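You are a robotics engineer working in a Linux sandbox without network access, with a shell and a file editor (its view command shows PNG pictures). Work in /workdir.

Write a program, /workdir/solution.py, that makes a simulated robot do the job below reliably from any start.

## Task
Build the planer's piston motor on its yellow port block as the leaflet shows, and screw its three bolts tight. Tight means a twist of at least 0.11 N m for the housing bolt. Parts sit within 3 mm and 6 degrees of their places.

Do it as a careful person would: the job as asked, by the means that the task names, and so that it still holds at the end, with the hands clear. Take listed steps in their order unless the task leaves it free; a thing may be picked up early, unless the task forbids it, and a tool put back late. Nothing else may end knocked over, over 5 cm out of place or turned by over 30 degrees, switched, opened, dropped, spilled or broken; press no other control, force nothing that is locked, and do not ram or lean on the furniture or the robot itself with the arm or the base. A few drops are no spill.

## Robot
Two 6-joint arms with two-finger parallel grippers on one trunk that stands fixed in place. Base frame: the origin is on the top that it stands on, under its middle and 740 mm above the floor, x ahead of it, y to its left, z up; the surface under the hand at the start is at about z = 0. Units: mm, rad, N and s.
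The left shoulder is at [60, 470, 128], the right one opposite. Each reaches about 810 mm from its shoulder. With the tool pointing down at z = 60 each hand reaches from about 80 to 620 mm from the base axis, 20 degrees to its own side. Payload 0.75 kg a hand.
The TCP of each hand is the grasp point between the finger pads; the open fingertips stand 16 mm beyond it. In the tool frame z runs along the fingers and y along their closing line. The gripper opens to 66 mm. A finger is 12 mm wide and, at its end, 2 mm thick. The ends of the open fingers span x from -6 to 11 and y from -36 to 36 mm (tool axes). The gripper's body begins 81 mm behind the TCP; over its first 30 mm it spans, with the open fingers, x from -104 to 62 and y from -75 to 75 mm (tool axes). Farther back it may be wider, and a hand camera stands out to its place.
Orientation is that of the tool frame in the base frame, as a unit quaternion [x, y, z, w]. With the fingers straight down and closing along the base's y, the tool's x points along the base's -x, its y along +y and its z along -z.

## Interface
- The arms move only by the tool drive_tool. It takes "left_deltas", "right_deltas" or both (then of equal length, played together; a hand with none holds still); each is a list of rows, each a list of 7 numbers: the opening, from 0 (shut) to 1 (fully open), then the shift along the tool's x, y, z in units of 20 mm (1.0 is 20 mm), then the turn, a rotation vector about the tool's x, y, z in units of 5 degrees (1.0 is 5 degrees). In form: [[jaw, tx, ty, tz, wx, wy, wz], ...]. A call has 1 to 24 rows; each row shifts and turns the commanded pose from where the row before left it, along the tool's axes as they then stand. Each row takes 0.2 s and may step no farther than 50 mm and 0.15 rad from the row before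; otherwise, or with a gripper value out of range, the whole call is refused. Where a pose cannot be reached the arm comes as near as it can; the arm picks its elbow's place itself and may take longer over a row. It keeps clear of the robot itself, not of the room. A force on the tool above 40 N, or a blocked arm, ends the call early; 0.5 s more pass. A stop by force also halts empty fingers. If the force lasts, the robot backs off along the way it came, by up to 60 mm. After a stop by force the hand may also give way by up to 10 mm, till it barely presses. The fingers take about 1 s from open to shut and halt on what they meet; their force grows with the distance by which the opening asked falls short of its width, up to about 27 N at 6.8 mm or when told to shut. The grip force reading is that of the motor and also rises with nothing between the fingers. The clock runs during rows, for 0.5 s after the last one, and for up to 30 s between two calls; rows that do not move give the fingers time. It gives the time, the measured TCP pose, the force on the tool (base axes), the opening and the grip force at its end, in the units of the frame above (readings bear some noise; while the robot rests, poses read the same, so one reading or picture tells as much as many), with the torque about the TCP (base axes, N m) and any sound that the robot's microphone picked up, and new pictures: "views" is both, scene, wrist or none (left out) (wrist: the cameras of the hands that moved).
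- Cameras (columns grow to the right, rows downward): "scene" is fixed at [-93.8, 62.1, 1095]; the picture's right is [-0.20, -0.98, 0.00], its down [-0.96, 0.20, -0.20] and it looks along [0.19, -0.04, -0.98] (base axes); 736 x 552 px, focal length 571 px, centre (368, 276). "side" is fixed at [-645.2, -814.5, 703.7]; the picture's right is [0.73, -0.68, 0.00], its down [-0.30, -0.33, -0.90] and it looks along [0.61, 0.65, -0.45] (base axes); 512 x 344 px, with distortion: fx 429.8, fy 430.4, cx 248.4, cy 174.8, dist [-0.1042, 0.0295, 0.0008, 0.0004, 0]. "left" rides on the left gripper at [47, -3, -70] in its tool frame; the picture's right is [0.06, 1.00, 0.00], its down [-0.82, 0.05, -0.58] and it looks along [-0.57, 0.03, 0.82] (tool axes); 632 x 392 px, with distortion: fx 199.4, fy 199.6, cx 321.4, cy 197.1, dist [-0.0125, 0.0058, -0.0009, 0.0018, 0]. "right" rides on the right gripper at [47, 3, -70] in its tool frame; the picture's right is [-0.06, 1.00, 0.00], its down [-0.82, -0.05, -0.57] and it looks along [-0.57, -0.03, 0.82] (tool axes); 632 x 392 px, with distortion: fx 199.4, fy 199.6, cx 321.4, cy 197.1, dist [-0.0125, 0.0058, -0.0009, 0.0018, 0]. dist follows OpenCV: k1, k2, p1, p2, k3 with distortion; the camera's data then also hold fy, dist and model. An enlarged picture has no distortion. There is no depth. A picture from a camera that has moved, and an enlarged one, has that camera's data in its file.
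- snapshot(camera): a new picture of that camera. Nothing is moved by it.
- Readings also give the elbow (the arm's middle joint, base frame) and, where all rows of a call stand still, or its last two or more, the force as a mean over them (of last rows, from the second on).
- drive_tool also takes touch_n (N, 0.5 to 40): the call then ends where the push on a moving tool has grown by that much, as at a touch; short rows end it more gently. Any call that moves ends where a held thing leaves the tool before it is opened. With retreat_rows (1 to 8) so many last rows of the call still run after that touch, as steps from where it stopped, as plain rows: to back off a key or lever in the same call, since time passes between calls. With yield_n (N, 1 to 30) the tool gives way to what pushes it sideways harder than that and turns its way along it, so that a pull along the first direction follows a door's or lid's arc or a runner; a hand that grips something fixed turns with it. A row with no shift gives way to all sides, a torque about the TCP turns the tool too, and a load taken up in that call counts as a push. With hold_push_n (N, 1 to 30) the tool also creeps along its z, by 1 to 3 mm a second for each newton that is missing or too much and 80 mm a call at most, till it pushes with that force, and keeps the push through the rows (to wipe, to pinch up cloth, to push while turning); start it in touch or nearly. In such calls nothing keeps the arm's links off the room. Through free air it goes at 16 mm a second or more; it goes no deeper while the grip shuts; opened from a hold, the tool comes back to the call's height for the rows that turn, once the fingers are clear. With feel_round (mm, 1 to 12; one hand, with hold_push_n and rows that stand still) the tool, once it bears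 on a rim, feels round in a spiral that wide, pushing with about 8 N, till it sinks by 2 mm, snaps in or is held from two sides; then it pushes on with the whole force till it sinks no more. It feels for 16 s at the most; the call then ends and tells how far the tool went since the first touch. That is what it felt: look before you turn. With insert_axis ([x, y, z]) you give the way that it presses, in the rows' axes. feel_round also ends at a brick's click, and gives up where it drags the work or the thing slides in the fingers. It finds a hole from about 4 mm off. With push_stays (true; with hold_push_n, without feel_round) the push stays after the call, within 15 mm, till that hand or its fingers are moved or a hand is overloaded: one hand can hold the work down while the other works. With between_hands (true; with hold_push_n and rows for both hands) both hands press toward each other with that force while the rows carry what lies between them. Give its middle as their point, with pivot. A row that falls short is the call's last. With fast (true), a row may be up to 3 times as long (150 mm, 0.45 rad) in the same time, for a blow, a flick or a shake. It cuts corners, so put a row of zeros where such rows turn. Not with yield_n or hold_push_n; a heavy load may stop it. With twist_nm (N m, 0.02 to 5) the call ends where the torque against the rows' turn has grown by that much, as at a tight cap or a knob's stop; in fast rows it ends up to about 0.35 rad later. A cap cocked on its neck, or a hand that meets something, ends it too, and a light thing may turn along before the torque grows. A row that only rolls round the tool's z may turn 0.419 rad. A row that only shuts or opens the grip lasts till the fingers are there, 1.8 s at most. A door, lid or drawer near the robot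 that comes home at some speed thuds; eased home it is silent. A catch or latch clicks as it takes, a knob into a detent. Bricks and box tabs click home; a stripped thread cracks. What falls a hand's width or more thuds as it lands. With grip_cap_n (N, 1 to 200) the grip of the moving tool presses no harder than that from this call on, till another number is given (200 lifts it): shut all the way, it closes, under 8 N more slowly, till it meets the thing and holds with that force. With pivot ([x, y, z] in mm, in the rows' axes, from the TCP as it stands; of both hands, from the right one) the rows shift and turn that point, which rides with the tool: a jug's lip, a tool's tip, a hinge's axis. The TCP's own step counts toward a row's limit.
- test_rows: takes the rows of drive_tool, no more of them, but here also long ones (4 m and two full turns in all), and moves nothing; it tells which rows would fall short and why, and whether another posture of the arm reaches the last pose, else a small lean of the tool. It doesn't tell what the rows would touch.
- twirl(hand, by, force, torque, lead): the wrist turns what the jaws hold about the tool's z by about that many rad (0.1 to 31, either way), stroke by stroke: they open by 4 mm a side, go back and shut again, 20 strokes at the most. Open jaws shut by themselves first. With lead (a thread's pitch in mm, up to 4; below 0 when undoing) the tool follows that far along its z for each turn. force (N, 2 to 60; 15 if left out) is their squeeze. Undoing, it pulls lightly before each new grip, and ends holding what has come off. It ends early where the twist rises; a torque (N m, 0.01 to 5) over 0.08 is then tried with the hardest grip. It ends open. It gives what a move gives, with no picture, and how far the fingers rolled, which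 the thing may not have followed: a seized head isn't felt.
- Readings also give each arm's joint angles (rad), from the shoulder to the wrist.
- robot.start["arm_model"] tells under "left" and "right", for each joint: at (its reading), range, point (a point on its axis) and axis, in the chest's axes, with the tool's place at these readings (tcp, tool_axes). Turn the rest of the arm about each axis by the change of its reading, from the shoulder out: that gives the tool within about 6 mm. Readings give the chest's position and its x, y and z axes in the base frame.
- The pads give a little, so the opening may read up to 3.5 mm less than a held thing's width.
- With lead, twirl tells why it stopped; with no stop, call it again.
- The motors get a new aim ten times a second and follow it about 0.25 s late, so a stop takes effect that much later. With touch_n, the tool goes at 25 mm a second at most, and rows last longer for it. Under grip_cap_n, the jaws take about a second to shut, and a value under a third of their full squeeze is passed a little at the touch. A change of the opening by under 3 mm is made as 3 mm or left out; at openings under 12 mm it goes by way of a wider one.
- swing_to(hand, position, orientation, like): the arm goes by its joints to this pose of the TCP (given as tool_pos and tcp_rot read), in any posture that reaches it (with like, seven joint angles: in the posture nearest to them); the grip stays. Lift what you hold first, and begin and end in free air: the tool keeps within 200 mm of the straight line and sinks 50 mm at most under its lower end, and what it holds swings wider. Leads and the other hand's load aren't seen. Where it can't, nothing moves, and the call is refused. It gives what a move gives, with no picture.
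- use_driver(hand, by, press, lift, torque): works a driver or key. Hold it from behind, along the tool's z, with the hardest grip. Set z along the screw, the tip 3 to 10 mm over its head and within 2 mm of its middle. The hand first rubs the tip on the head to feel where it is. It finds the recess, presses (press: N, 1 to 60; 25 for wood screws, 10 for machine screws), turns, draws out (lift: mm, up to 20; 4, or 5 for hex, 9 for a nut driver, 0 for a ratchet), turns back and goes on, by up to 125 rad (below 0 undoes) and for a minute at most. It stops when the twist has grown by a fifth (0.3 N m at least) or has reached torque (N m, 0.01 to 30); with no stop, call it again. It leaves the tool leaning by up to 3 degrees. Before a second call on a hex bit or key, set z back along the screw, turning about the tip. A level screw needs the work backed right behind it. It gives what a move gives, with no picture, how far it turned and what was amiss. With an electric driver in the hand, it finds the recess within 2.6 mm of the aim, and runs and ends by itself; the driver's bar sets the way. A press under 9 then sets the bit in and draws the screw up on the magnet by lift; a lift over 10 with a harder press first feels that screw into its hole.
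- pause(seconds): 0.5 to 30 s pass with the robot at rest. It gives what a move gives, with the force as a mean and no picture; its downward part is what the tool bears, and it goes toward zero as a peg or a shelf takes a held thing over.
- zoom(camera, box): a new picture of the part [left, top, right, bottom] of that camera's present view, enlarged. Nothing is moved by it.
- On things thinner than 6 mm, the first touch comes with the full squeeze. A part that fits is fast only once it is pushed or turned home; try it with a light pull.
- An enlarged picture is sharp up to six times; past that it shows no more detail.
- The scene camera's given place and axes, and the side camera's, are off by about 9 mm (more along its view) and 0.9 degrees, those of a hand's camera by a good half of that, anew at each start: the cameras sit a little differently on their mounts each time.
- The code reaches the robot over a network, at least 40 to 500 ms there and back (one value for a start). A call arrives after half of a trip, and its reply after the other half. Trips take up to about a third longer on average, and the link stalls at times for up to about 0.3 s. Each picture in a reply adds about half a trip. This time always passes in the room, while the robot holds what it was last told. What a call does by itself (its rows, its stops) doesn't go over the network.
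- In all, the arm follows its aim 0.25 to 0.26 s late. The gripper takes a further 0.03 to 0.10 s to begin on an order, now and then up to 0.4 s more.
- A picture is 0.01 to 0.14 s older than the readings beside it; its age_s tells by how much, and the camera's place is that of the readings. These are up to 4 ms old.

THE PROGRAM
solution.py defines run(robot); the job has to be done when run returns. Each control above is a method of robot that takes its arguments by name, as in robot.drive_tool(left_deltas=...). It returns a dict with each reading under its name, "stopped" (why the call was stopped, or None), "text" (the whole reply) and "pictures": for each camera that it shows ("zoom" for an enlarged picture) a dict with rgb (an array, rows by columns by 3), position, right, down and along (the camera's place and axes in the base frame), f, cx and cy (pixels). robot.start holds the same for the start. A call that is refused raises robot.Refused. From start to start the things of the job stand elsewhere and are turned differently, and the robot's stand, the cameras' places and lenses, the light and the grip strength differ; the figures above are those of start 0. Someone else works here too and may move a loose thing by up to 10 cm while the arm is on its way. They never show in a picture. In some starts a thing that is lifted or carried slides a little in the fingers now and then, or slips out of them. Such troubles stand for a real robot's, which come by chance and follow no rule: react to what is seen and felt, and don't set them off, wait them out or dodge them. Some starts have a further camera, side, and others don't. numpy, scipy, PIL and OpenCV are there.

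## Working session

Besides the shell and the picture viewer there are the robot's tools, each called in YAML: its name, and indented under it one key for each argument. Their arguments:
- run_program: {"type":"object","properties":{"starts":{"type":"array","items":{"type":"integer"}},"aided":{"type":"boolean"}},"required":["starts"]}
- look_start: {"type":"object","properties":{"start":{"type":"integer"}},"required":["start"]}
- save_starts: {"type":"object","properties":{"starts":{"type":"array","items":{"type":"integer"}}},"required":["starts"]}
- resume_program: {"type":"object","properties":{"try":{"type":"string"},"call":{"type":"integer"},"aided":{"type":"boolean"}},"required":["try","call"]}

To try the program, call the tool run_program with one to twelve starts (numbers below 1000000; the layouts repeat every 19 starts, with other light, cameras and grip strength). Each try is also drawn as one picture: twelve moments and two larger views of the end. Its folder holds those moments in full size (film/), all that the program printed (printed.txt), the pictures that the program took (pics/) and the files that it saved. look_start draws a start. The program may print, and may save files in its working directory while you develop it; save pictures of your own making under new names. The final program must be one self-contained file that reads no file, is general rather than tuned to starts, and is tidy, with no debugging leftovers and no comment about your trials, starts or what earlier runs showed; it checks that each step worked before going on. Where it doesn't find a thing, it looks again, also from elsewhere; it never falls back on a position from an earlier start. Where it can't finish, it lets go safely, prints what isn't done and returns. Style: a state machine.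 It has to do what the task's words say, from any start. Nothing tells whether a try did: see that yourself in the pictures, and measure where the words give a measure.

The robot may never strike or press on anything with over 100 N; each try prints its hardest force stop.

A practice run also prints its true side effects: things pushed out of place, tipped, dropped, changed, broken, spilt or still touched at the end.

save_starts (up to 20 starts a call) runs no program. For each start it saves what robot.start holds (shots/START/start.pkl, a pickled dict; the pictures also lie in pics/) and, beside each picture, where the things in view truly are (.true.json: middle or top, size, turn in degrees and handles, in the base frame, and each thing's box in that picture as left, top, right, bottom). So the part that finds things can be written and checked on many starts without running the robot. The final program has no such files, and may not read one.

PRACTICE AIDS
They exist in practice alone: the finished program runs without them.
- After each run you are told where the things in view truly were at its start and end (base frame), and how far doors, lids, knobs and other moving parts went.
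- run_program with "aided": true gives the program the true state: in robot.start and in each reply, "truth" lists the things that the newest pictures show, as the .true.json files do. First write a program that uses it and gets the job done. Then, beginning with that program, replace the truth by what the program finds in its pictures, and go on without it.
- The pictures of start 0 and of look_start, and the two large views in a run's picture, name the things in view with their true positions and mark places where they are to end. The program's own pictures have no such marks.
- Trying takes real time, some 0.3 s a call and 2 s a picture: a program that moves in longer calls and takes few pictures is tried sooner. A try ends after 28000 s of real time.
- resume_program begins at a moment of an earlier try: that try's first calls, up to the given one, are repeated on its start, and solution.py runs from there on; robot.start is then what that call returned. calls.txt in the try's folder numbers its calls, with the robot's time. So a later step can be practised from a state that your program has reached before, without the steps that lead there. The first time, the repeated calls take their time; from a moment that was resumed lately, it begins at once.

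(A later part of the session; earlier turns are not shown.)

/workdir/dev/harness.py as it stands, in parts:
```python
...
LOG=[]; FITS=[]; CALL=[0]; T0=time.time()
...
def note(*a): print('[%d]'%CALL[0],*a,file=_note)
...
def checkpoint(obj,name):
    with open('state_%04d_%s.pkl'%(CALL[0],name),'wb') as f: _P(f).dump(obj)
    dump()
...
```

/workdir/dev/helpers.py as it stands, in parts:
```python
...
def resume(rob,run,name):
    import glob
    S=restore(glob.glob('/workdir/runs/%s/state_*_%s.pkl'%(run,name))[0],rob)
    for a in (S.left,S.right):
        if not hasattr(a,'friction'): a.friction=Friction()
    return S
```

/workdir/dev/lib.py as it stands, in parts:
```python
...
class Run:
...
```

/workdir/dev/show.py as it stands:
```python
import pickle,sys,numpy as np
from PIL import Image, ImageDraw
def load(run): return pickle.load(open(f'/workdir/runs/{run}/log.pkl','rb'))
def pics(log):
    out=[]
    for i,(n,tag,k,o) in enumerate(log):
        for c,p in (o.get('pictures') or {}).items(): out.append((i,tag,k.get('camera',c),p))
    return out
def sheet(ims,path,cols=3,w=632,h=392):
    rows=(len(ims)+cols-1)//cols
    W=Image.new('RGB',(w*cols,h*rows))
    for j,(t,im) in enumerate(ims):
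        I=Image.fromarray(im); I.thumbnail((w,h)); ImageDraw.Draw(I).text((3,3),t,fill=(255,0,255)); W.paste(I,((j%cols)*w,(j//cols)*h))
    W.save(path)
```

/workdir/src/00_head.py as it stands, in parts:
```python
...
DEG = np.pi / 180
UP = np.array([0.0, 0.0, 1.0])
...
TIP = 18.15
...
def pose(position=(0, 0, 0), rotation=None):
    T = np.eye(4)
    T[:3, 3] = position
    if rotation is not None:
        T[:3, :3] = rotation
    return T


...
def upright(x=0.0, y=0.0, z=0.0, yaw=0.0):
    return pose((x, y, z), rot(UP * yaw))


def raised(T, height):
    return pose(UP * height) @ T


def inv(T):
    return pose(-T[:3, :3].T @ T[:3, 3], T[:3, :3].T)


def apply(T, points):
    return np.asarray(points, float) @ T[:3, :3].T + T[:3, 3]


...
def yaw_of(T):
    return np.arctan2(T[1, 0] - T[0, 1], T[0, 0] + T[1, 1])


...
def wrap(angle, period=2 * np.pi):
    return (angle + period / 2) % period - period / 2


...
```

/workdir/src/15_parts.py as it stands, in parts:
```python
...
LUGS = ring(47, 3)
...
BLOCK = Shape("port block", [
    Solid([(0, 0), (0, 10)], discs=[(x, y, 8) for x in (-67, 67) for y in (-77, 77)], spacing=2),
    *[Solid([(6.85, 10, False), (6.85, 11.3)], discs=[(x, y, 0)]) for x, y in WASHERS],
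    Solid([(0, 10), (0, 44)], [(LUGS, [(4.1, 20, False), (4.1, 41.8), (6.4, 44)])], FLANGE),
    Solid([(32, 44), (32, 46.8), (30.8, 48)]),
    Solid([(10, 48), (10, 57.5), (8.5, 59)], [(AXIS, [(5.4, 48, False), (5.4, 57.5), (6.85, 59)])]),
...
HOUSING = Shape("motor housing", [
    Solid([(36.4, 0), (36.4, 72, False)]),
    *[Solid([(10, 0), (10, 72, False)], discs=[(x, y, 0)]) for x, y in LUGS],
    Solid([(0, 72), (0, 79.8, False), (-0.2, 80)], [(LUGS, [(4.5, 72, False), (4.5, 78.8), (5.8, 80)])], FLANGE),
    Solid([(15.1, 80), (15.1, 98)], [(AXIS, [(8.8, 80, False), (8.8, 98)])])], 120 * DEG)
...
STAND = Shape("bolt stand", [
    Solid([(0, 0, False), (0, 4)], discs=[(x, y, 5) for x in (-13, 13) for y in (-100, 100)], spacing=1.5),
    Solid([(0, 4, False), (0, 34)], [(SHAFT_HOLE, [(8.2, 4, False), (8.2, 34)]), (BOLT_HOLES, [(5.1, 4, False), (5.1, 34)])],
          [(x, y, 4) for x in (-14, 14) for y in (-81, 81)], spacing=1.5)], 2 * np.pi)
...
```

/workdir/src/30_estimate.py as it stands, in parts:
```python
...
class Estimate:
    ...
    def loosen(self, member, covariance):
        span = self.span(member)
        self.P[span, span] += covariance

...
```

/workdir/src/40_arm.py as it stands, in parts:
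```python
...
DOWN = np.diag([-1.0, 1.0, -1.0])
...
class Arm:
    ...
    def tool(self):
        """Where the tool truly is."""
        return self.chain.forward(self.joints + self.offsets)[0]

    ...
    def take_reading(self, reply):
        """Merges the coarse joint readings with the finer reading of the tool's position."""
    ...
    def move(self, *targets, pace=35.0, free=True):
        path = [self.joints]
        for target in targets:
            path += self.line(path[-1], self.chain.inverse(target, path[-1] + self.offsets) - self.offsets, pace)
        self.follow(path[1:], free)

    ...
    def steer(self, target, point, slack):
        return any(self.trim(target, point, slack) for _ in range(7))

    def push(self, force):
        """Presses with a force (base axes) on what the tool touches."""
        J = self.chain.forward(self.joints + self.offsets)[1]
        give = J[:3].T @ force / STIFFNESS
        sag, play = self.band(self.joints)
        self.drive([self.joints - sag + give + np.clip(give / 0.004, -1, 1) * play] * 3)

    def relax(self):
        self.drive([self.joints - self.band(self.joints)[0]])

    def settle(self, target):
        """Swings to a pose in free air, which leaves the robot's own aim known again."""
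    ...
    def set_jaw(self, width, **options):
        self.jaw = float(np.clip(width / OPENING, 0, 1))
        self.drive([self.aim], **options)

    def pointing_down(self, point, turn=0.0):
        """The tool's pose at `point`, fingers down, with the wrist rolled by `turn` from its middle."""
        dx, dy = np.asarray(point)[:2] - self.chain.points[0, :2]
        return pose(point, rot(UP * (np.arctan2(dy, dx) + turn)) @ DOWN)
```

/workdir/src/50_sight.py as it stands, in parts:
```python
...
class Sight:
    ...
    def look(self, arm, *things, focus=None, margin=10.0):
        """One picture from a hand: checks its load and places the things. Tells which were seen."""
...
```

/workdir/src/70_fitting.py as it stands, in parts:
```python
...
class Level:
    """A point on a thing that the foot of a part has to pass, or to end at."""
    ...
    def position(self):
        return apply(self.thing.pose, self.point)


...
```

```bash
cd /workdir && cat src/60_hands.py src/70_fitting.py dev/helpers.py dev/setup5.py
```

```text
# ------------------------------------------------------------------------------------- handling

GRIPS = {VALVE: (-1.0, 59), BARREL: (24.0, 60), GUIDE: (1.0, 29), RETAINER: (-2.0, 60), PISTON: (41.0, 14),
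         SHAFT: (90.0, 16), THRUST: (-1.5, 59), HOUSING: (82.0, 30), BOLT: (91.3, 13)}
LEANS = {BOLT: 12 * DEG}
PAD = 1.5


def hand_points(width):
    """Points on the outside of a gripper and its camera, in the tool frame."""
    fingers = [(x, sign * (width / 2 + 2 + 0.55 * back), TIP - back)
               for back in (0, 15, 30, 45, 60) for x in (-3 - 0.35 * back, 8 + 0.2 * back) for sign in (-1, 1)]
    body = [(x, y, -81) for x in np.linspace(-104, 62, 6) for y in np.linspace(-75, 75, 6)]
    camera = [(x, y, -55) for x in (35, 70) for y in (-25, 0, 25)]
    return np.array(fingers + body + camera)


class Hands(Sight):
    """Fetches things and sets them in their places."""

    def obstacles(self, points, *but):
        """For each solid in the room, how far the points lie beside it, and the height of its top."""
        return [(solid.gaps(apply(inv(thing.pose), points)), thing.pose[2, 3] + solid.top)
                for thing in self.things if thing not in but for solid in thing.shape.solids]

    def clearance(self, tool, width, *but):
        points = apply(tool, hand_points(width))
        return min(np.maximum(gaps, points[:, 2] - top).min() for gaps, top in self.obstacles(points, *but))

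    def travel(self, arm, target):
        """Carries the tool over everything on its way, and down to the target."""
        here = arm.tool()
        hang, reach = TIP, 45
        if arm.load:
            hang, reach = max(TIP, arm.grip[2, 3]), max(45, arm.load.shape.radius)
        level = 0
        for gaps, top in self.obstacles(np.linspace(here[:3, 3], target[:3, 3], 20), arm.load):
            if gaps.min() < 150:
                level = max(level, top + 22 + (hang if gaps.min() < reach + 25 else -55))
        arm.move(*[raised(T, level - T[2, 3]) for T in (here, target) if T[2, 3] < level], target)

    def park(self, arm):
        x, y, _ = arm.chain.points[0]
        self.travel(arm, arm.pointing_down((x + 290, y, 240)))

    def grasp_pose(self, arm, thing, turn):
        height = GRIPS[thing.shape][0]
        tips = arm.pointing_down(apply(thing.pose, UP * height), turn)
        return tips @ pose(rotation=rot([0, -LEANS.get(thing.shape, 0), 0])) @ pose((-PAD, 0, -TIP))

    def grasp(self, arm, thing, turns=np.arange(-90, 91, 15) * DEG):
        """Takes hold of a thing that stands upright, and lifts it."""
        height, width = GRIPS[thing.shape]
        opening = min(OPENING, width + 12)
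        turn = max(turns, key=lambda turn: min(self.clearance(self.grasp_pose(arm, thing, turn), opening, thing), 15)
                   - 3 * abs(turn))
        depth = thing.shape.height - height
        arm.jaw = opening / OPENING
        self.travel(arm, raised(self.grasp_pose(arm, thing, turn), depth + 45))
        for above, margin in ((45, 35), (8, 12)):
            if above < 45:
                arm.move(raised(self.grasp_pose(arm, thing, turn), depth + above), pace=15)
            if not self.look(arm, thing, margin=margin)[0]:
                raise Trouble("the %s is not at its place" % thing.shape.name)
        tips = np.array([0, 0, TIP])
        arm.steer(raised(self.grasp_pose(arm, thing, turn), depth + 4), tips, [1, 1, 2.5, 0.015, 0.015, 0.02])
        arm.move(raised(self.grasp_pose(arm, thing, turn), 1.0), pace=8)
        self.look(arm, thing)
        arm.steer(self.grasp_pose(arm, thing, turn), tips, [0.8, 0.8, 1.1, 0.012, 0.012, 0.02])
        arm.set_jaw(0)
        if abs(arm.width - width + 1.5) > 3.5:
            raise Trouble("the fingers missed the %s" % thing.shape.name)
        arm.load, arm.grip = thing, inv(arm.tool()) @ thing.pose
        arm.grip[1, 3], thing.holder = 0, arm
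        self.look(arm, focus=[thing])


# -------------------------------------------------------------------------------------- fitting

class Level:
    """A point on a thing that the foot of a part has to pass, or to end at."""

    def __init__(self, thing, z, at=AXIS):
        self.thing, self.point = thing, np.array([*at, z], float)

    def position(self):
        return apply(self.thing.pose, self.point)


class Fitter(Hands):
    """Leads held parts through narrow places to their seats."""

    def over(self, arm, level, height, yaw, shift=(0, 0)):
        """The tool's pose that holds the load upright, with its foot `height` above a level."""
        return upright(*(level.position() + [*shift, height]), yaw) @ inv(arm.grip)

    def height(self, arm, level):
        return arm.load.pose[2, 3] - level.position()[2]

    def enter(self, arm, gate, yaw, watch, depth):
        """Lowers the load through a gate by `depth`; where it is held up, lifts it and aims anew."""
        slack = [0.6, 0.6, 1.5, 0.012, 0.012, 0.012 if arm.load.shape.period else 0.1]
        for shift in np.r_[np.zeros((3, 2)), ring(0.9, 5), ring(1.6, 6)]:
            arm.steer(self.over(arm, gate, 2.5, yaw(), shift), arm.grip[:3, 3], slack)
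            watch()
            arm.steer(self.over(arm, gate, 2.5, yaw(), shift), arm.grip[:3, 3], slack)
            arm.move(self.over(arm, gate, -depth, yaw(), shift), pace=3, free=False)
            note('enter', self.height(arm, gate), arm.load.pose[:3, 3] - gate.position(), arm.force)
            if self.height(arm, gate) < -2:
                return
            arm.move(raised(arm.tool(), 4), free=False)
        raise Trouble("the %s does not go in" % arm.load.shape.name)

    def release(self, arm, rest):
        """Opens the fingers, expects the load to settle at height `rest`, and draws the hand off."""
        thing, T = arm.load, arm.load.pose
        arm.relax()
        arm.set_jaw(arm.width + 9)
        thing.holder, arm.load, thing.place = None, None, upright(*T[:2, 3], rest, yaw_of(T))
        self.estimate.reset(thing, np.diag(np.square([1.2, 1.2, 1.5, 0.01, 0.01, 0.03])))
        arm.move(raised(arm.tool(), thing.shape.height - GRIPS[thing.shape][0] + 30), pace=8, free=False)
def cam_pose(arm,c,dist,elev,turn=0.0,off=0.0):
    R0=arm.pointing_down(c,turn)[:3,:3]; out=-R0[:,0]
    R=R0@rot([0,-(55*DEG-elev-off),0])
    return pose(c-dist*(out*np.cos(elev)-UP*np.sin(elev))-R@arm.mount[:3,3],R)
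def watch_side(S,things,tag):
    arm=S.right; S.robot.tag=tag
    v=S.picture(arm,np.vstack([t.corners(5) for t in things[-1:]]),5); S.robot.tag=''
    for t in things:
        if not t.holder: S.observe(arm,v,t)
def put(S,arm,t,gates,seat,yaw,marks,tips=-99,focus=None):
    watch=lambda:S.look(arm,*marks,focus=focus or marks[-1:])
    S.travel(arm,S.over(arm,gates[0],20,yaw())); watch()
    arm.move(S.over(arm,gates[0],4,yaw()),pace=8)
    for g in gates:
        if S.height(arm,g)>6: arm.move(S.over(arm,g,3,yaw()),pace=6,free=False)
        if S.height(arm,g)>-2: S.enter(arm,g,yaw,watch,6)
    floor=max(-3,tips+0.5-(arm.grip[2,3]-TIP))
    arm.move(S.over(arm,seat,floor,yaw()),pace=5,free=False); note('seat',t.shape.name,'floor',floor,t.pose[:3,3]-seat.position(),arm.force); watch()
    note('seat',t.pose[:3,3]-seat.position(),'grip',arm.grip[:3,3])
    S.release(arm,seat.position()[2]); S.look(arm,*marks,t)
    note('PLACED',t.shape.name,(inv(S.by[BLOCK.name].pose)@t.pose)[:3,3],wrap(yaw_of(t.pose)-yaw())/DEG,tilt_of(t.pose)/DEG)
def fetch(S,arm,t,*turns):
    S.grasp(arm,t,*turns); note('GRASPED',t.shape.name,arm.width,arm.grip[:3,3],rotvec(arm.grip[:3,:3]@DOWN)/DEG)
    arm.move(raised(arm.tool(),40),pace=8)
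def nearest(t,base):
    spin=wrap(yaw_of(t.pose)-yaw_of(base.pose)); spin-=wrap(spin,t.shape.period) if t.shape.period else 0
    return lambda:yaw_of(base.pose)+spin
def resume(rob,run,name):
    import glob
    S=restore(glob.glob('/workdir/runs/%s/state_*_%s.pkl'%(run,name))[0],rob)
    for a in (S.left,S.right):
        if not hasattr(a,'friction'): a.friction=Friction()
    return S
def setup(rob):
    S=Fitter(rob)
    for arm in (S.left,S.right):
        arm.settle(raised(arm.tool(),15)); S.park(arm)
    area=(0,-400,450,400); wide=[(S.picture(S.scene,[(x,y,0) for x in (-20,470) for y in (-430,430)]),area)]; tiles=S.tiles(area)
    S.by={}
    for sh,fl in ((BLOCK,0),(TRAY,0),(STAND,0),(HOUSING,0),(BARREL,0),(VALVE,13),(RETAINER,13),(THRUST,13),(GUIDE,0)):
        S.by[sh.name]=t=S.search(S.scene,wide if sh.radius>70 else tiles,sh,[fl],0.3 if sh.radius>70 else 0.42); note('found',sh.name,t and (t.pose[:3,3],yaw_of(t.pose)/DEG))
    B=S.by[BLOCK.name]
    for arm in (S.right,S.left):
        S.travel(arm,arm.pointing_down(B.pose[:3,3]+UP*200)); note('calib',S.calibrate(arm))
        S.look(arm,B,margin=50); note('offsets',1000*arm.offsets,B.pose[:3,3])
        arm.move(arm.pointing_down(B.pose[:3,3]+UP*140,0.6)); S.look(arm,B); note('offsets',1000*arm.offsets,B.pose[:3,3])
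        arm.move(arm.pointing_down(B.pose[:3,3]+UP*140,-0.6)); S.look(arm,B); note('offsets',1000*arm.offsets,B.pose[:3,3])
        if arm is S.right:
            for n in (TRAY,STAND):
                t=S.by[n.name]
                for turn in (0,1):
                    arm.move(raised(arm.tool(),190-arm.tool()[2,3]),arm.pointing_down(t.pose[:3,3]+UP*190,turn)); S.look(arm,t,margin=25); note('offsets',1000*arm.offsets,t.pose[:3,3])
            S.park(arm)
    return S
```

```bash
cd /workdir && cat dev/e13.py dev/harness.py dev/e9.py dev/e11.py dev/e12.py dev/lib.py dev/d1.py build.sh; ls runs/022_start1 runs/022_start1/pics | head -120
```

```text
def flats(arm,t):
    return wrap(yaw_of(t.pose)-yaw_of(arm.pointing_down(t.pose[:3,3])@pose(rotation=DOWN))+30*DEG,60*DEG)
def dev_main(rob):
    S=resume(rob,'021_start1','housing'); B=S.by[BLOCK.name]; L,R=S.left,S.right; stand,housing=(S.by[s.name] for s in (STAND,HOUSING))
    for b in S.bolts: S.estimate.reset(b,np.diag(np.square([1,1,3,.025,.025,.05])))
    for turn in (-2.2,-1,0.3,1.4,2.5):
        R.move(R.pointing_down(apply(stand.pose,[0,-23,150]),turn)); S.robot.tag='tri'; S.look(R,stand,*S.bolts,focus=[stand],margin=-50); S.robot.tag=''
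        note('BOLTS',[apply(inv(stand.pose)@b.pose,UP*100) for b in S.bolts])
    R.move(R.pointing_down((230,-120,240))); R.move(R.pointing_down(B.pose[:3,3]+UP*230)); S.look(R,B,housing,focus=[B])
    bolt=S.bolts[0]; S.travel(R,R.pointing_down(apply(bolt.pose,UP*170))); S.look(R,stand,bolt)
    S.grasp(R,bolt,[flats(R,bolt)]); note('GRASPED',R.width,R.grip[:3,3],flats(R,bolt)); R.move(raised(R.tool(),45),pace=8)
    k=int(np.argmax([apply(housing.pose,[*p,0])[1] for p in LUGS])); gate=Level(housing,80,LUGS[k])
    yaw=yaw_of(R.pointing_down(gate.position())@pose(rotation=rot([0,-LEANS[BOLT],0]))@R.grip)
    R.move(raised(R.tool(),145-bolt.pose[2,3]),S.over(R,gate,20,yaw,(-20,-90)),S.over(R,gate,15,yaw,(-20,-30)),S.over(R,gate,15,yaw)); S.look(R,B,housing)
    S.enter(R,gate,lambda:yaw,lambda:S.look(R,B,housing),6)
    for h in (-30,-55,-75,-84):
        R.move(S.over(R,gate,h,yaw),pace=6,free=False); S.look(R,B,housing); note('BOLT',h,bolt.pose[:3,3]-gate.position(),R.force,R.grip[:3,3],tilt_of(bolt.pose)/DEG)
    S.release(R,bolt.pose[2,3]); S.look(R,B,housing,bolt); note('PLACED',bolt.pose[:3,3]-gate.position()); checkpoint(S,'bolt')
    for k in range(4):
        turn=flats(R,bolt); R.jaw=22/66
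        at=lambda z:R.pointing_down(apply(bolt.pose,UP*(z+TIP)),turn)
        R.move(at(104),pace=8); S.look(R,B,housing,bolt); R.steer(at(103),UP*TIP,[.6,.6,2,.01,.01,.03]); R.move(at(93),pace=5); S.look(R,B,housing,bolt); R.steer(at(92.5),UP*TIP,[.5,.5,.9,.01,.01,.03])
        R.relax(); o=rob.twirl(hand='right',by=[6.3,13,13,13][k],force=20,torque=0.16,lead=1.25); note('TWIRL',o['text'][o['text'].find('chest axes'):]); R.take_reading(o)
        T=R.tool(); note('after',R.joints,R.aim,R.width,(inv(bolt.pose)@T)[:3,3])
        R.settle(raised(T,25)); S.estimate.loosen(bolt,np.diag([.1,.1,2,0,0,.5])**2); S.look(R,B,housing,bolt); note('BOLT z',bolt.pose[:3,3]-gate.position(),yaw_of(bolt.pose)/DEG)


# ======================= DEV HARNESS
import pickle, time, os, sys, io, traceback
np.set_printoptions(linewidth=200, suppress=True, precision=2)
LOG=[]; FITS=[]; CALL=[0]; T0=time.time()
_note=open('notes.txt','a',buffering=1)
def note(*a): print('[%d]'%CALL[0],*a,file=_note)
class Rec:
    def __init__(s, robot): s.r=robot; s.start=robot.start; s.Refused=robot.Refused; s.tag=''; s.last=robot.start
    def __getattr__(s,n):
        f=getattr(s.r,n)
        def g(**k):
            CALL[0]+=1
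            o=f(**k)
            for c,p in (o.get('pictures') or {}).items(): p['call']=CALL[0]
            r={a:b for a,b in o.items() if a not in('pictures',)}
            if n=='zoom': r['cam']={a:b for a,b in o['pictures']['zoom'].items() if a!='rgb'}
            else:
                s.last=o
                if n in('drive_tool','swing_to') and not o.get('stopped'): r.pop('text',None)
            if o.get('stopped') or n=='twirl': note(n,'STOPPED',o.get('stopped'),'|',o['text'][:300].replace('\n',' '))
            LOG.append((CALL[0],n,s.tag,k,r))
            return o
        return g
_vi=View.__init__
def _view_init(self,p): _vi(self,p); self.call=p.get('call',0)
View.__init__=_view_init
_locate=locate
def locate(view,shape,prior,doubt,others=(),**k):
    t=time.process_time(); f=_locate(view,shape,prior,doubt,others,**k); d=twist_between(prior,f.T)
    R=prior[:3,:3]
    FITS.append(dict(call=view.call,shape=shape.name,prior=prior,doubt=doubt,others=[(s.name,T) for s,T in others],T=f.T,support=f.support,count=f.count,mask=cv2.imencode('.png',view.mask)[1]))
    note('   fit %-16s f%4d sup %.2f n %4d d'%(shape.name,view.f,f.support,f.count),d[:3]@R,np.degrees(d[3:]@R),'chi %.1f cpu %.2f'%(np.sqrt(d@np.linalg.solve(doubt,d)),time.process_time()-t))
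    return f
class _P(pickle.Pickler):
    def persistent_id(s,o):
        if isinstance(o,Rec): return ('robot',0)
        if isinstance(o,Shape): return ('shape',o.name)
        if isinstance(o,type) and globals().get(o.__name__) is o: return ('class',o.__name__)
        if isinstance(o,np.ndarray) and o.ndim==3 and o.size>100000: return ('none',0)
def checkpoint(obj,name):
    with open('state_%04d_%s.pkl'%(CALL[0],name),'wb') as f: _P(f).dump(obj)
    dump()
def restore(path,robot):
    class U(pickle.Unpickler):
        def persistent_load(s,i):
            if i[0]=='robot': return robot
            if i[0]=='none': return None
            if i[0]=='class': return globals()[i[1]]
            return [v for v in globals().values() if isinstance(v,Shape) and v.name==i[1]][0]
    CALL[0]=int(os.path.basename(path).split('_')[1])
    return U(open(path,'rb')).load()
def dump():
    pickle.dump((LOG,FITS),open('log.pkl','wb'))
def run(robot):
    cv2.setNumThreads(1)
    rob=Rec(robot)
    try: dev_main(rob)
    except Exception: traceback.print_exc(limit=-4,file=sys.stdout); note(traceback.format_exc())
    finally: dump(); print('calls',CALL[0],'wall %.0f cpu %.0f'%(time.time()-T0,time.process_time()))
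_follow=Arm.follow
def follow(self,path,free=True):
    q0=self.joints; _follow(self,path,free); J=self.chain.forward(self.joints)[1]; e=self.joints-path[-1]
    note('  mv',self.name[0],'n',len(path),'dq',np.round(1000*(path[-1]-q0)).astype(int),'miss',np.round(1000*e,1),'mm',np.round(J[:3]@e,1),'sag',np.round(1000*self.band(self.joints)[0]).astype(int),'play',np.round(1000*self.band(self.joints)[1]).astype(int),'' if free else 'contact')
Arm.follow=follow
START=int(os.getcwd().split('start')[-1].split('_')[0])
def dev_main(rob):
    S=setup(rob); B=S.by[BLOCK.name]; L=S.left; valve,barrel,guide,ret=(S.by[s.name] for s in (VALVE,BARREL,GUIDE,RETAINER))
    c=B.pose[:3,3]+UP*75; S.right.move(raised(cam_pose(S.right,c,270,15*DEG,off=10*DEG),40),cam_pose(S.right,c,270,15*DEG,off=10*DEG)); watch_side(S,[B],'block')
    checkpoint(S,'setup')
    fetch(S,L,valve); put(S,L,valve,[Level(B,59),Level(B,53)],Level(B,48),nearest(valve,B),[B],0,[valve]); watch_side(S,[B,valve],'valve'); checkpoint(S,'valve')
    fetch(S,L,barrel); put(S,L,barrel,[Level(B,59)],Level(B,53),nearest(barrel,B),[B],-99,[barrel]); watch_side(S,[B,barrel],'barrel'); checkpoint(S,'barrel')
    S.travel(L,L.pointing_down(guide.pose[:3,3]+UP*170))
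    if not S.look(L,guide,margin=30)[0]:
        S.park(L); S.forget(guide); guide=S.by[GUIDE.name]=S.search(S.scene,S.tiles((100,0,450,400)),GUIDE,[0],0.42)
    fetch(S,L,guide); put(S,L,guide,[Level(barrel,48)],Level(barrel,40),nearest(guide,B),[B,barrel],0); watch_side(S,[B,barrel,guide],'guide'); checkpoint(S,'guide')
    fetch(S,L,ret); put(S,L,ret,[Level(guide,14)],Level(guide,7),nearest(ret,barrel),[B,barrel,guide],-7,[ret]); watch_side(S,[B,barrel,guide,ret],'ret'); checkpoint(S,'ret')
def dev_main(rob):
    S=resume(rob,'018_start1','ret'); B=S.by[BLOCK.name]; L,R=S.left,S.right; valve,barrel,guide,ret,tray=(S.by[s.name] for s in (VALVE,BARREL,GUIDE,RETAINER,TRAY))
    S.park(L); R.move(raised(R.tool(),90)); R.move(R.pointing_down(B.pose[:3,3]+UP*200))
    S.estimate.loosen(R,np.eye(6)*0.01**2)
    for t,z in ((guide,40),(ret,48)):
        t.place=upright(*barrel.pose[:2,3],barrel.pose[2,3]+z,yaw_of(t.pose)); S.estimate.reset(t,np.diag(np.square([1,1,.3,.01,.01,.03])))
    S.look(R,B,barrel,guide,ret,focus=[B]); R.move(R.pointing_down(B.pose[:3,3]+UP*160)); S.look(R,B,barrel,guide,ret,margin=25)
    for t in (barrel,guide,ret): note('POS',t.shape.name,(inv(B.pose)@t.pose)[:3,3],yaw_of(t.pose)/DEG)
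    pistons=[S.add(PISTON,tray.pose@upright(*xy,4),0.8,0.001) for xy in TRAY_HOLES]
    for k,p in enumerate(pistons):
        fetch(S,R,p)
        j=int(np.argmin(np.linalg.norm(apply(barrel.pose,np.c_[BORES,np.zeros(9)])[:,:2]-apply(ret.pose,[*BORES[k],0])[:2],axis=1)))
        yaw=yaw_of(R.pointing_down(B.pose[:3,3])@R.grip)
        put(S,R,p,[Level(ret,4,BORES[k]),Level(barrel,40,BORES[j])],Level(ret,4-45,BORES[k]),lambda:yaw,[B,barrel,ret],50,[ret])
        note('POS ret',(inv(barrel.pose)@ret.pose)[:3,3],wrap(yaw_of(ret.pose)-yaw_of(barrel.pose),40*DEG)/DEG)
        checkpoint(S,'piston%d'%k)
def dev_main(rob):
    S=resume(rob,'019_start1','piston8'); B=S.by[BLOCK.name]; L,R=S.left,S.right; valve,barrel,guide,ret,stand,thrust,housing=(S.by[s.name] for s in (VALVE,BARREL,GUIDE,RETAINER,STAND,THRUST,HOUSING))
    shaft=S.by[SHAFT.name]=S.add(SHAFT,stand.pose@upright(*SHAFT_HOLE,4),1,0.001)
    S.bolts=[S.add(BOLT,stand.pose@upright(*xy,4),1,0.05) for xy in BOLT_HOLES]
    S.grasp(R,shaft); note('GRASPED',R.width,R.grip[:3,3]); R.move(raised(R.tool(),45),pace=8)
    yaw=yaw_of(R.pointing_down(B.pose[:3,3])@R.grip); gate=Level(barrel,48); marks=[B,barrel,ret]
    S.travel(R,S.over(R,gate,20,yaw)); S.look(R,*marks); R.move(S.over(R,gate,8,yaw),pace=8); S.look(R,*marks)
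    R.steer(S.over(R,gate,5,yaw),R.grip[:3,3],[.6,.6,2,.012,.012,.1])
    for h in (-8,-18,-26,-34,-42,-50,-55):
        R.move(S.over(R,gate,h,yaw),pace=4,free=False); S.look(R,*marks); note('SHAFT',h,shaft.pose[:3,3]-gate.position(),R.force,R.grip[:3,3])
        if S.height(R,gate)>h+4:
            for d in (0.15,0.3,0.45,0.6):
                R.move(S.over(R,gate,h,yaw+d),pace=4,free=False); note('SHAFT twist',d,shaft.pose[:3,3]-gate.position(),R.force)
                if S.height(R,gate)<h+3: break
            yaw+=d
    S.look(R,*marks); S.release(R,shaft.pose[2,3]); S.look(R,*marks,shaft); note('PLACED shaft',(inv(B.pose)@shaft.pose)[:3,3]); S.park(R); checkpoint(S,'shaft')
    fetch(S,L,thrust); yaw=yaw_of(L.pointing_down(B.pose[:3,3])@L.grip)
    put(S,L,thrust,[Level(shaft,107),Level(shaft,61.5)],Level(ret,8),lambda:yaw,[B,barrel,shaft],-3,[shaft]); checkpoint(S,'thrust')
import glob,sys,pickle,json,os,time
sys.path.insert(0,'/workdir/dev')
for _f in sorted(glob.glob('/workdir/src/*.py')): exec(compile(open(_f).read(),_f,'exec'))
from show import load,pics,sheet
from PIL import Image
np.set_printoptions(linewidth=200,suppress=True,precision=2)
SH={v.name:v for v in list(globals().values()) if isinstance(v,Shape)}
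class Run:
    def __init__(s,name):
        s.dir=glob.glob('/workdir/runs/'+name)[0]; s.log,s.fits=pickle.load(open(s.dir+'/log.pkl','rb')); s.by={e[0]:e for e in s.log}
        z=s.zooms(); f=sorted(glob.glob(s.dir+'/pics/*_zoom.png'),key=lambda n:int(os.path.basename(n).split('_')[0])); s.files=dict(zip(z,f[-len(z):]))
    def zooms(s): return [e[0] for e in s.log if e[1]=='zoom']
    def view(s,call):
        p=dict(s.by[call][4]['cam']); p['rgb']=np.array(Image.open(s.files[call]).convert('RGB')); v=View(p); v.call=call
        for f in s.fits:
            if f['call']==call: v.mask=cv2.imdecode(f['mask'],0); break
        return v
    def draw(s,call,k=1.5,prior=False,crop=None):
        v=s.view(call); im=cv2.resize(v.rgb,None,fx=k,fy=k,interpolation=cv2.INTER_CUBIC); t=str(call)
        for f in s.fits:
            if f['call']==call and f['shape'] in SH:
                oth=[(SH[n],T) for n,T in f['others'] if n in SH]
                if prior: overlay(v,SH[f['shape']],f['prior'],oth,k,(255,0,0),im)
                overlay(v,SH[f['shape']],f['T'],oth,k,(0,255,0),im); t+=' %s %.2f'%(f['shape'].split()[-1],f['support'])
        return t,im
def overlay(view,shape,T,others=(),k=2,color=(0,255,0),im=None):
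    if im is None: im=cv2.resize(view.rgb,None,fx=k,fy=k,interpolation=cv2.INTER_CUBIC)
    p,t=visible_edges(view,shape,T,others)
    for u,v in np.round((view.project(p)+.5)*k-.5).astype(int): im[v,u]=color
    return im
def crop_to(im,view,shape,T,k=2,pad=20):
    p,t=visible_edges(view,shape,T); q=(view.project(p)+.5)*k
    a=np.maximum(q.min(0)-pad,0).astype(int); b=(q.max(0)+pad).astype(int)
    return im[a[1]:b[1],a[0]:b[0]]
def rectify(v,T,w,z0,z1,k=8,gain=1.0):
    """view resampled on the plane through the part's axis that faces the camera, with a mm grid"""
    eye=inv(T)[:3,3]; d=eye[:2]/np.hypot(*eye[:2]); side=np.array([-d[1],d[0],0])
    xs=np.arange(-w,w,1/k); zs=np.arange(z1,z0,-1/k); P=xs[None,:,None]*side+zs[:,None,None]*UP
    im=v.sample(v.rgb,v.project(apply(T,P))); im=(255*(im/255.)**(1/gain)).astype('u1')
    for z in range(int(z0)+1,int(z1)):
        y=int((z1-z)*k); im[y,:(16 if z%5==0 else 6)]=(255,0,0); im[y,-(16 if z%5==0 else 6):]=(255,0,0)
        if z%5==0:
            im[y,::4]=(255,0,0); cv2.putText(im,str(z),(17,y+4),0,.4,(255,0,255))
    for x in range(-int(w)+1,int(w)):
        u=int((x+w)*k); im[::(4 if x%5==0 else 10**9),u]=(0,255,0)
        for z in range(int(z0)//10*10+10,int(z1),10): y=int((z1-z)*k); im[max(y-3,0):y+3,u]=(0,255,0)
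    return im,np.hypot(*eye[:2]),eye[2]
def samples(runs,shape,least=0.2,cam=None,minf=0):
    out=[]
    for name in runs:
        r=Run(name)
        for f in r.fits:
            c=r.by[f['call']][3]['camera']
            if f['shape']==shape and f['support']>least and c!='scene' and r.by[f['call']][4]['cam']['f']>minf:
                out.append([r.view(f['call']),f['T'].copy(),[(SH[n],T) for n,T in f['others'] if n in SH],name[:3]+name[9:]+':%d'%f['call'],f['prior']])
    return out
def bundle(make,p0,S,sigmas=(4,3,2,2,1.4,1.4,1,1,.8,.8),sp=1.5,pose_sd=(10,10,10,.05,.05,.05),use_prior=False):
    names=list(p0); th=np.array([p0[k] for k in names],float); t0=th.copy(); n=len(th)
    for sigma in sigmas:
        sh=make(**dict(zip(names,th))); alt=[make(**dict(zip(names,th+1e-4*np.eye(n)[i]))) for i in range(n)]
        N=n+6*len(S); A=np.zeros((N,N)); b=np.zeros(N); A[:n,:n]=np.eye(n)/sp**2; b[:n]=(t0-th)/sp**2; sup=[]
        for k,s in enumerate(S):
            v,T,oth=s[:3]; eye=inv(T)[:3,3]; P,Tn=sh.contours(eye); pts=apply(T,P); keep=np.flatnonzero((pts[:,2]>10)&v.shows(v.project(pts)))
            for (sc,pl),sl in [(o,-1.0) for o in oth]+[((sh,T),0.12)]:
                bk=inv(pl); keep=keep[~sc.hides(apply(bk,pts[keep]),bk[:3,3],sl)]
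            pts=pts[keep]; an,no=v.normals(pts,Tn[keep]@T[:3,:3].T); off,st=v.crossings(an,no,int(2.5*sigma+2))
            vo=st*np.exp(-.5*(off/sigma)**2); tot=vo.sum(1); pull=(vo*off).sum(1)/(tot+1e-9); w=tot/(tot+.25)/(6*sigma**2); sup.append(vo.max(1).mean())
            J=pixel_jacobian(v,pts,no,T[:3,3]); D=np.zeros((len(keep),n))
            for i,a in enumerate(alt):
                Q=list(a.contours(eye))[0]
                if len(Q)==len(P): D[:,i]=(J[:,:3]*((Q-P)[keep]@T[:3,:3].T)).sum(1)/1e-4
            idx=np.r_[np.arange(n),n+6*k+np.arange(6)]; M=np.c_[D,J]
            A[np.ix_(idx,idx)]+=M.T@(M*w[:,None]); b[idx]+=M.T@(w*pull)
            K=np.linalg.inv(spread(T,pose_sd)); A[np.ix_(idx[n:],idx[n:])]+=K
            if use_prior: b[idx[n:]]+=K@twist_between(T,s[4])
        d=np.linalg.solve(A,b)*1.3; th=th+d[:n]
        for k,s in enumerate(S): s[1]=moved(s[1],d[n+6*k:n+6*k+6])
    sd=np.sqrt(np.diag(np.linalg.inv(A))[:n]); print(' '.join('%s=%.2f(%.2f)'%x for x in zip(names,th,sd))); print(' support',np.array(sup))
    return make(**dict(zip(names,th))),dict(zip(names,th))
def show_fits(sh,S,path='/workdir/pics/c1.png',cols=3,w=632,h=392,k=2):
    sheet([(s[3],crop_to(overlay(s[0],sh,s[1],s[2],k),s[0],sh,s[1],k)) for s in S],path,cols,w,h)
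from lib import *
r=Run(sys.argv[1]); k=float(sys.argv[2])
ims=[r.draw(int(c),k) if not c.startswith('r') else (c,cv2.resize(r.view(int(c[1:])).rgb,None,fx=k,fy=k,interpolation=cv2.INTER_CUBIC)) for c in sys.argv[3:]]
sheet(ims,'/workdir/pics/c1.png',2 if len(ims)>1 else 1,int(632*k),int(392*k))
#!/bin/bash
# usage: build.sh [experiment.py]   (no argument: the final file)
cd /workdir
if [ -z "$1" ]; then cat src/*.py > solution.py; else cat src/*.py dev/harness.py "$@" > solution.py; fi
python3 -m py_compile solution.py && wc -l solution.py
runs/022_start1:
calls.txt
film
film.png
log.pkl
notes.txt
pics
printed.txt
solution.py
state_0122_bolt.pkl

runs/022_start1/pics:
096_zoom.json
096_zoom.png
099_zoom.json
099_zoom.png
101_zoom.json
101_zoom.png
104_zoom.json
104_zoom.png
106_zoom.json
106_zoom.png
111_zoom.json
111_zoom.png
113_zoom.json
113_zoom.png
116_zoom.json
116_zoom.png
118_zoom.json
118_zoom.png
121_zoom.json
121_zoom.png
124_zoom.json
124_zoom.png
128_zoom.json
128_zoom.png
136_zoom.json
136_zoom.png
139_zoom.json
139_zoom.png
141_zoom.json
141_zoom.png
144_zoom.json
144_zoom.png
146_zoom.json
146_zoom.png
150_zoom.json
150_zoom.png
152_zoom.json
152_zoom.png
156_zoom.json
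156_zoom.png
168_zoom.json
168_zoom.png
170_zoom.json
170_zoom.png
174_zoom.json
174_zoom.png
184_zoom.json
184_zoom.png
187_zoom.json
187_zoom.png
191_zoom.json
191_zoom.png
196_zoom.json
196_zoom.png
199_zoom.json
199_zoom.png
204_zoom.json
204_zoom.png
217_zoom.json
217_zoom.png
```

```bash
cd /workdir/dev && python3 - <<'E'
from lib import *
r=Run('022_start1')
for c in (136,150,161,180):
    e=r.by[c]; print(c,e[3]); print({k:v for k,v in e[4].items() if k.startswith('right') or not k.startswith(('left','chest','text'))})
print(r.by[136][4]['text'][-700:])
E
cat ../runs/022_start1/printed.txt; python3 d1.py 022_start1 1.0 122 127 138 152 171 182
```

```text
136 {'hand': 'right', 'by': 6.3, 'force': 20, 'torque': 0.16, 'lead': 1.25}
{'stopped': None, 'time': 345.6, 'right_tool_pos': [182.3, 45.9, 152.8], 'right_tcp_rot': [0.581, 0.814, 0.009, 0.001], 'right_force': [-1.7, -5.6, -2.4], 'right_mean force': [-1.43, -5.78, -3.67], 'right_ft_torque': [0.1, -0.01, -0.02], 'right_grip_width': 66.0, 'right_grasp_force': 0.0, 'right_joint angles': [1.34, 0.646, 0.0, 0.859, -0.007, 1.623, 2.58], 'right_elbow': [111.9, -248.0, 332.0], 'fingers rolled': 6.213, 'strokes': 4}
150 {'hand': 'right', 'by': 13, 'force': 20, 'torque': 0.16, 'lead': 1.25}
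{'stopped': None, 'time': 434.7, 'right_tool_pos': [182.8, 47.3, 151.7], 'right_tcp_rot': [0.744, 0.668, 0.019, 0.0], 'right_force': [0.3, 4.0, 1.4], 'right_mean force': [1.08, 4.29, 1.46], 'right_ft_torque': [-0.06, 0.03, -0.04], 'right_grip_width': 66.0, 'right_grasp_force': 0.1, 'right_joint angles': [1.346, 0.635, 0.0, 0.878, -0.023, 1.595, 3.025], 'right_elbow': [110.1, -250.0, 334.1], 'fingers rolled': 2.932, 'strokes': 4}
161 {'hand': 'right', 'by': 13, 'force': 20, 'torque': 0.16, 'lead': 1.25}
{'stopped': 'the grip shut on nothing', 'time': 527.2, 'right_tool_pos': [175.6, 60.2, 135.4], 'right_tcp_rot': [0.542, 0.84, 0.033, -0.012], 'right_force': [0.0, 2.3, -1.7], 'right_mean force': [-0.3, 1.72, -0.68], 'right_ft_torque': [0.09, 0.01, 0.05], 'right_grip_width': 0.0, 'right_grasp_force': 22.9, 'right_joint angles': [1.356, 0.649, 0.0, 0.911, 0.002, 1.511, 2.501], 'right_elbow': [109.1, -247.0, 331.2], 'fingers rolled': 6.981, 'strokes': 7}
180 {'hand': 'right', 'by': 13, 'force': 20, 'torque': 0.16, 'lead': 1.25}
{'stopped': None, 'time': 676.4, 'right_tool_pos': [184.9, 46.6, 145.5], 'right_tcp_rot': [0.758, 0.652, 0.027, -0.01], 'right_force': [1.2, 5.5, 1.9], 'right_mean force': [0.64, 4.87, 1.74], 'right_ft_torque': [-0.12, 0.05, -0.04], 'right_grip_width': 66.0, 'right_grasp_force': 0.1, 'right_joint angles': [1.34, 0.607, 0.0, 0.948, -0.017, 1.531, 3.06], 'right_elbow': [110.1, -256.1, 340.1], 'fingers rolled': 8.046, 'strokes': 8}
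 0.0, 0.1]
left_mean force: [0.08, -0.1, -0.02]
left_ft_torque: [0.01, 0.01, -0.03]
left_grip_width: 39.4
left_grasp_force: 0.0
left_joint angles: [0.002, -0.232, 0.0, 1.775, -0.026, 1.574, 0.052]
left_elbow: [48.9, 470.1, 434.0]
right_tool_pos: [182.3, 45.9, 152.8]
right_tcp_rot: [0.581, 0.814, 0.009, 0.001]
right_force: [-1.7, -5.6, -2.4]
right_mean force: [-1.43, -5.78, -3.67]
right_ft_torque: [0.1, -0.01, -0.02]
right_grip_width: 66.0
right_grasp_force: 0.0
right_joint angles: [1.34, 0.646, 0.0, 0.859, -0.007, 1.623, 2.58]
right_elbow: [111.9, -248.0, 332.0]
chest position: [-0.1, 0.1, 128.0]
chest axes: [[1.0, 0.0, 0.0], [0.0, 1.0, 0.0], [0.0, 0.0, 1.0]]
fingers rolled: 6.213
strokes: 4
calls 182 wall 422 cpu 21
```

View /workdir/pics/c1.png

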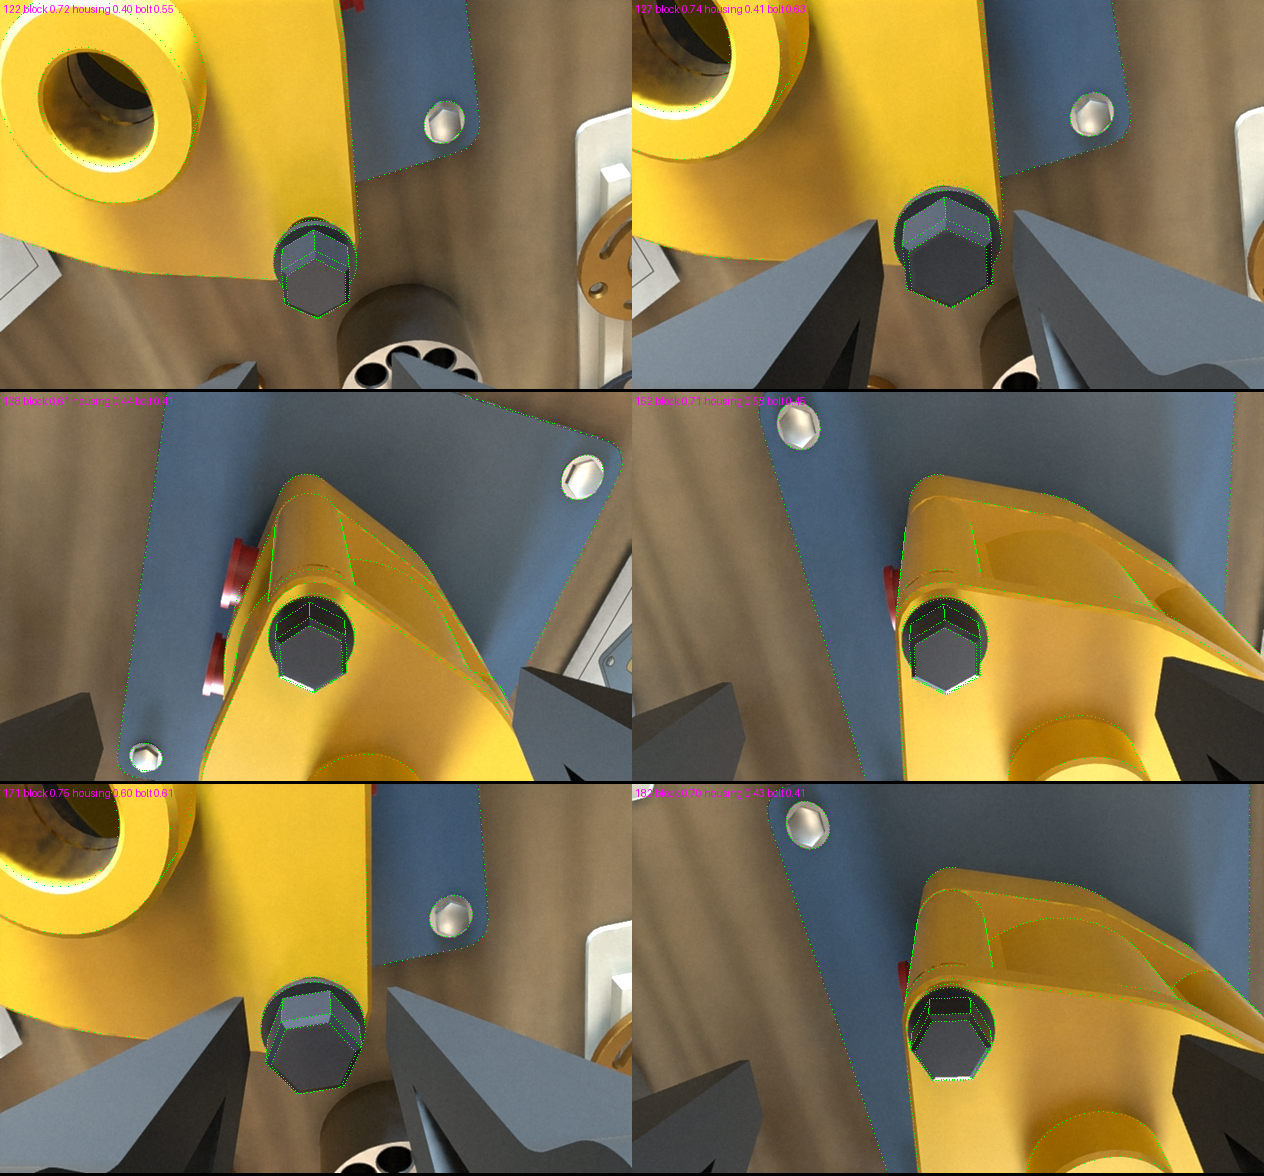

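```bash
cd /workdir && cat > dev/e14.py <<'E'
def roll(arm,angle,pace,**options):
    count=int(abs(angle)/pace)+1
    rows=[[arm.jaw,0,0,0,0,0,angle/count/(5*DEG)]]*count
    arm.aim=arm.aim+np.eye(6)[5]*angle
    for first in range(0,count,24):
        o=arm.robot.drive_tool(**{arm.name+'_deltas':rows[first:first+24]},**options); arm.take_reading(o)
        note('roll',angle,'lag',1000*(arm.aim-arm.joints),'torque',o['right_ft_torque'],'force',o['right_force'],'w',arm.width,o['right_grasp_force'],[ (k,v) for k,v in o.items() if not k.startswith(('left','right','chest','text','pictures','truth'))])
        if o['stopped']:
            arm.aim=arm.joints; return True
    return False
def truth(rob):
    o=LOG[-1][4]
    return [t for t in o.get('truth',[]) if 'bolt' in str(t.get('name','')) and 'stand' not in str(t.get('name',''))]
def dev_main(rob):
    S=resume(rob,'022_start1','bolt'); B=S.by[BLOCK.name]; L,R=S.left,S.right; stand,housing=(S.by[s.name] for s in (STAND,HOUSING))
    bolt=S.bolts[0]; k=int(np.argmax([apply(housing.pose,[*p,0])[1] for p in LUGS])); gate=Level(housing,80,LUGS[k])
    note(R.chain.axes[5],R.chain.points[5],R.chain.tool)
    def at(z,near):
        base=R.pointing_down(apply(bolt.pose,UP*(z+TIP)))
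        off=wrap(yaw_of(bolt.pose)-yaw_of(base@pose(rotation=DOWN))+30*DEG-near,60*DEG)
        return R.pointing_down(apply(bolt.pose,UP*(z+TIP)),near+off)
    R.jaw=20/66
    R.move(at(110,0),pace=8); S.look(R,B,housing,bolt); note('truth',truth(rob))
    R.move(at(110,2.4)); S.look(R,B,housing,bolt); note('q',R.joints)
    R.steer(at(103,2.4),UP*TIP,[.6,.6,2,.01,.01,.03]); R.move(at(93,2.4),pace=5); 
    for k in range(10):
        S.look(R,B,housing,bolt); note('BOLT z',bolt.pose[:3,3]-gate.position(),yaw_of(bolt.pose)/DEG,'truth',truth(rob))
        R.steer(at(92,2.4),UP*TIP,[.7,.7,1.0,.012,.012,.05]); note('tips',apply(inv(bolt.pose)@R.tool(),UP*TIP),R.joints)
        R.set_jaw(0); note('shut',R.width)
        if k>0: R.push(-4*UP)
        q=R.joints[5]; stop=roll(R,300*DEG,0.25,twist_nm=0.15)
        note('tips',apply(inv(bolt.pose)@R.tool(),UP*TIP))
        turned=R.joints[5]-q
        bolt.place=bolt.place@upright(z=-1.25*turned/2/np.pi,yaw=-turned); S.estimate.loosen(bolt,np.diag([.2,.2,.7,0,0,.1])**2)
        if stop:
            o=rob.pause(seconds=1); note('pause',o['right_ft_torque'],o['right_force'],o['right_joint angles'])
            S.look(R,B,housing,bolt); note('BOLT z',bolt.pose[:3,3]-gate.position(),yaw_of(bolt.pose)/DEG,'truth',truth(rob))
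            checkpoint(S,'stop')
            break
        R.relax(); R.set_jaw(20); S.look(R,B,housing,bolt); note('BOLT z',bolt.pose[:3,3]-gate.position(),yaw_of(bolt.pose)/DEG,'truth',truth(rob))
        roll(R,-300*DEG,0.4)
    R.relax(); R.set_jaw(20); R.settle(raised(R.tool(),30)); S.look(R,B,housing,bolt); note('BOLT z',bolt.pose[:3,3]-gate.position(),yaw_of(bolt.pose)/DEG,'truth',truth(rob))
E
./build.sh dev/helpers.py dev/e14.py; tail -5 runs/022_start1/calls.txt; grep -n "^ *12[0-3]" runs/022_start1/calls.txt | cut -c1-200
```

```text
1224 solution.py
178 557.1 s drive_tool
179 558.0 s drive_tool
180 676.4 s twirl
181 677.4 s swing_to
182 677.5 s zoom
120:120 252.1 s drive_tool
121:121 254.6 s drive_tool
122:122 254.8 s zoom
123:123 257.7 s drive_tool
```

```bash
cd /workdir && sed -i 's/stop=roll(R,300\*DEG,0.25,twist_nm=0.15)/stop=roll(R,2.62-q,0.25,twist_nm=0.15)/; s/R.move(at(110,2.4))/R.move(at(110,2.2))/; s/at(103,2.4)/at(103,2.2)/; s/at(93,2.4)/at(93,2.2)/; s/at(92,2.4)/at(92,-R.joints[5])/' dev/e14.py && ./build.sh dev/helpers.py dev/e14.py
```

```text
1224 solution.py
```

resume_program:
  try: "022_start1"
  call: 122
  aided: true

```text
start 1: the program ran to its end; ended at 429 s after 90 calls; force stops 0; side effects: none; picture: runs/023_start1/film.png
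truly, at the start (base frame, mm): valve plate middle [75.0, 145.0, 16.0], turned -70.0 degrees; cylinder barrel middle [180.0, 167.0, 24.0], turned -102.0 degrees; ball guide middle [262.0, 170.0, 7.0], turned -65.0 degrees; piston retainer middle [75.0, 235.0, 15.0], turned -90.0 degrees; motor piston middle [59.0, -169.0, 29.0], turned -90.0 degrees; motor piston middle [59.0, -215.0, 29.0], turned -90.0 degrees; motor piston middle [59.0, -261.0, 29.0], turned -90.0 degrees; motor piston middle [105.0, -169.0, 29.0], turned -90.0 degrees; motor piston middle [105.0, -215.0, 29.0], turned -90.0 degrees; motor piston middle [105.0, -261.0, 29.0], turned -90.0 degrees; motor piston middle [151.0, -169.0, 29.0], turned -90.0 degrees; motor piston middle [151.0, -215.0, 29.0], turned -90.0 degrees; motor piston middle [151.0, -261.0, 29.0], turned -90.0 degrees; drive shaft middle [250.0, -166.0, 58.0], turned -90.0 degrees; thrust plate middle [75.0, 325.0, 16.0], turned -90.0 degrees; motor housing middle [226.0, 285.0, 49.0], turned -89.0 degrees
truly, at the end (base frame, mm): valve plate middle [75.0, 145.0, 16.0], turned -70.0 degrees; cylinder barrel middle [180.0, 167.0, 24.0], turned -102.0 degrees; ball guide middle [262.0, 170.0, 7.0], turned -65.0 degrees; piston retainer middle [75.0, 235.0, 15.0], turned -90.0 degrees; motor piston middle [59.0, -169.0, 29.0], turned -90.0 degrees; motor piston middle [59.0, -215.0, 29.0], turned -90.0 degrees; motor piston middle [59.0, -261.0, 29.0], turned -90.0 degrees; motor piston middle [105.0, -169.0, 29.0], turned -90.0 degrees; motor piston middle [105.0, -215.0, 29.0], turned -90.0 degrees; motor piston middle [105.0, -261.0, 29.0], turned -90.0 degrees; motor piston middle [151.0, -169.0, 29.0], turned -90.0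 degrees; motor piston middle [151.0, -215.0, 29.0], turned -90.0 degrees; motor piston middle [151.0, -261.0, 29.0], turned -90.0 degrees; drive shaft middle [250.0, -166.0, 58.0], turned -90.0 degrees; thrust plate middle [75.0, 325.0, 16.0], turned -90.0 degrees; motor housing middle [219.0, 0.0, 93.0], turned -91.0 degrees
calls 212 wall 229 cpu 28
```

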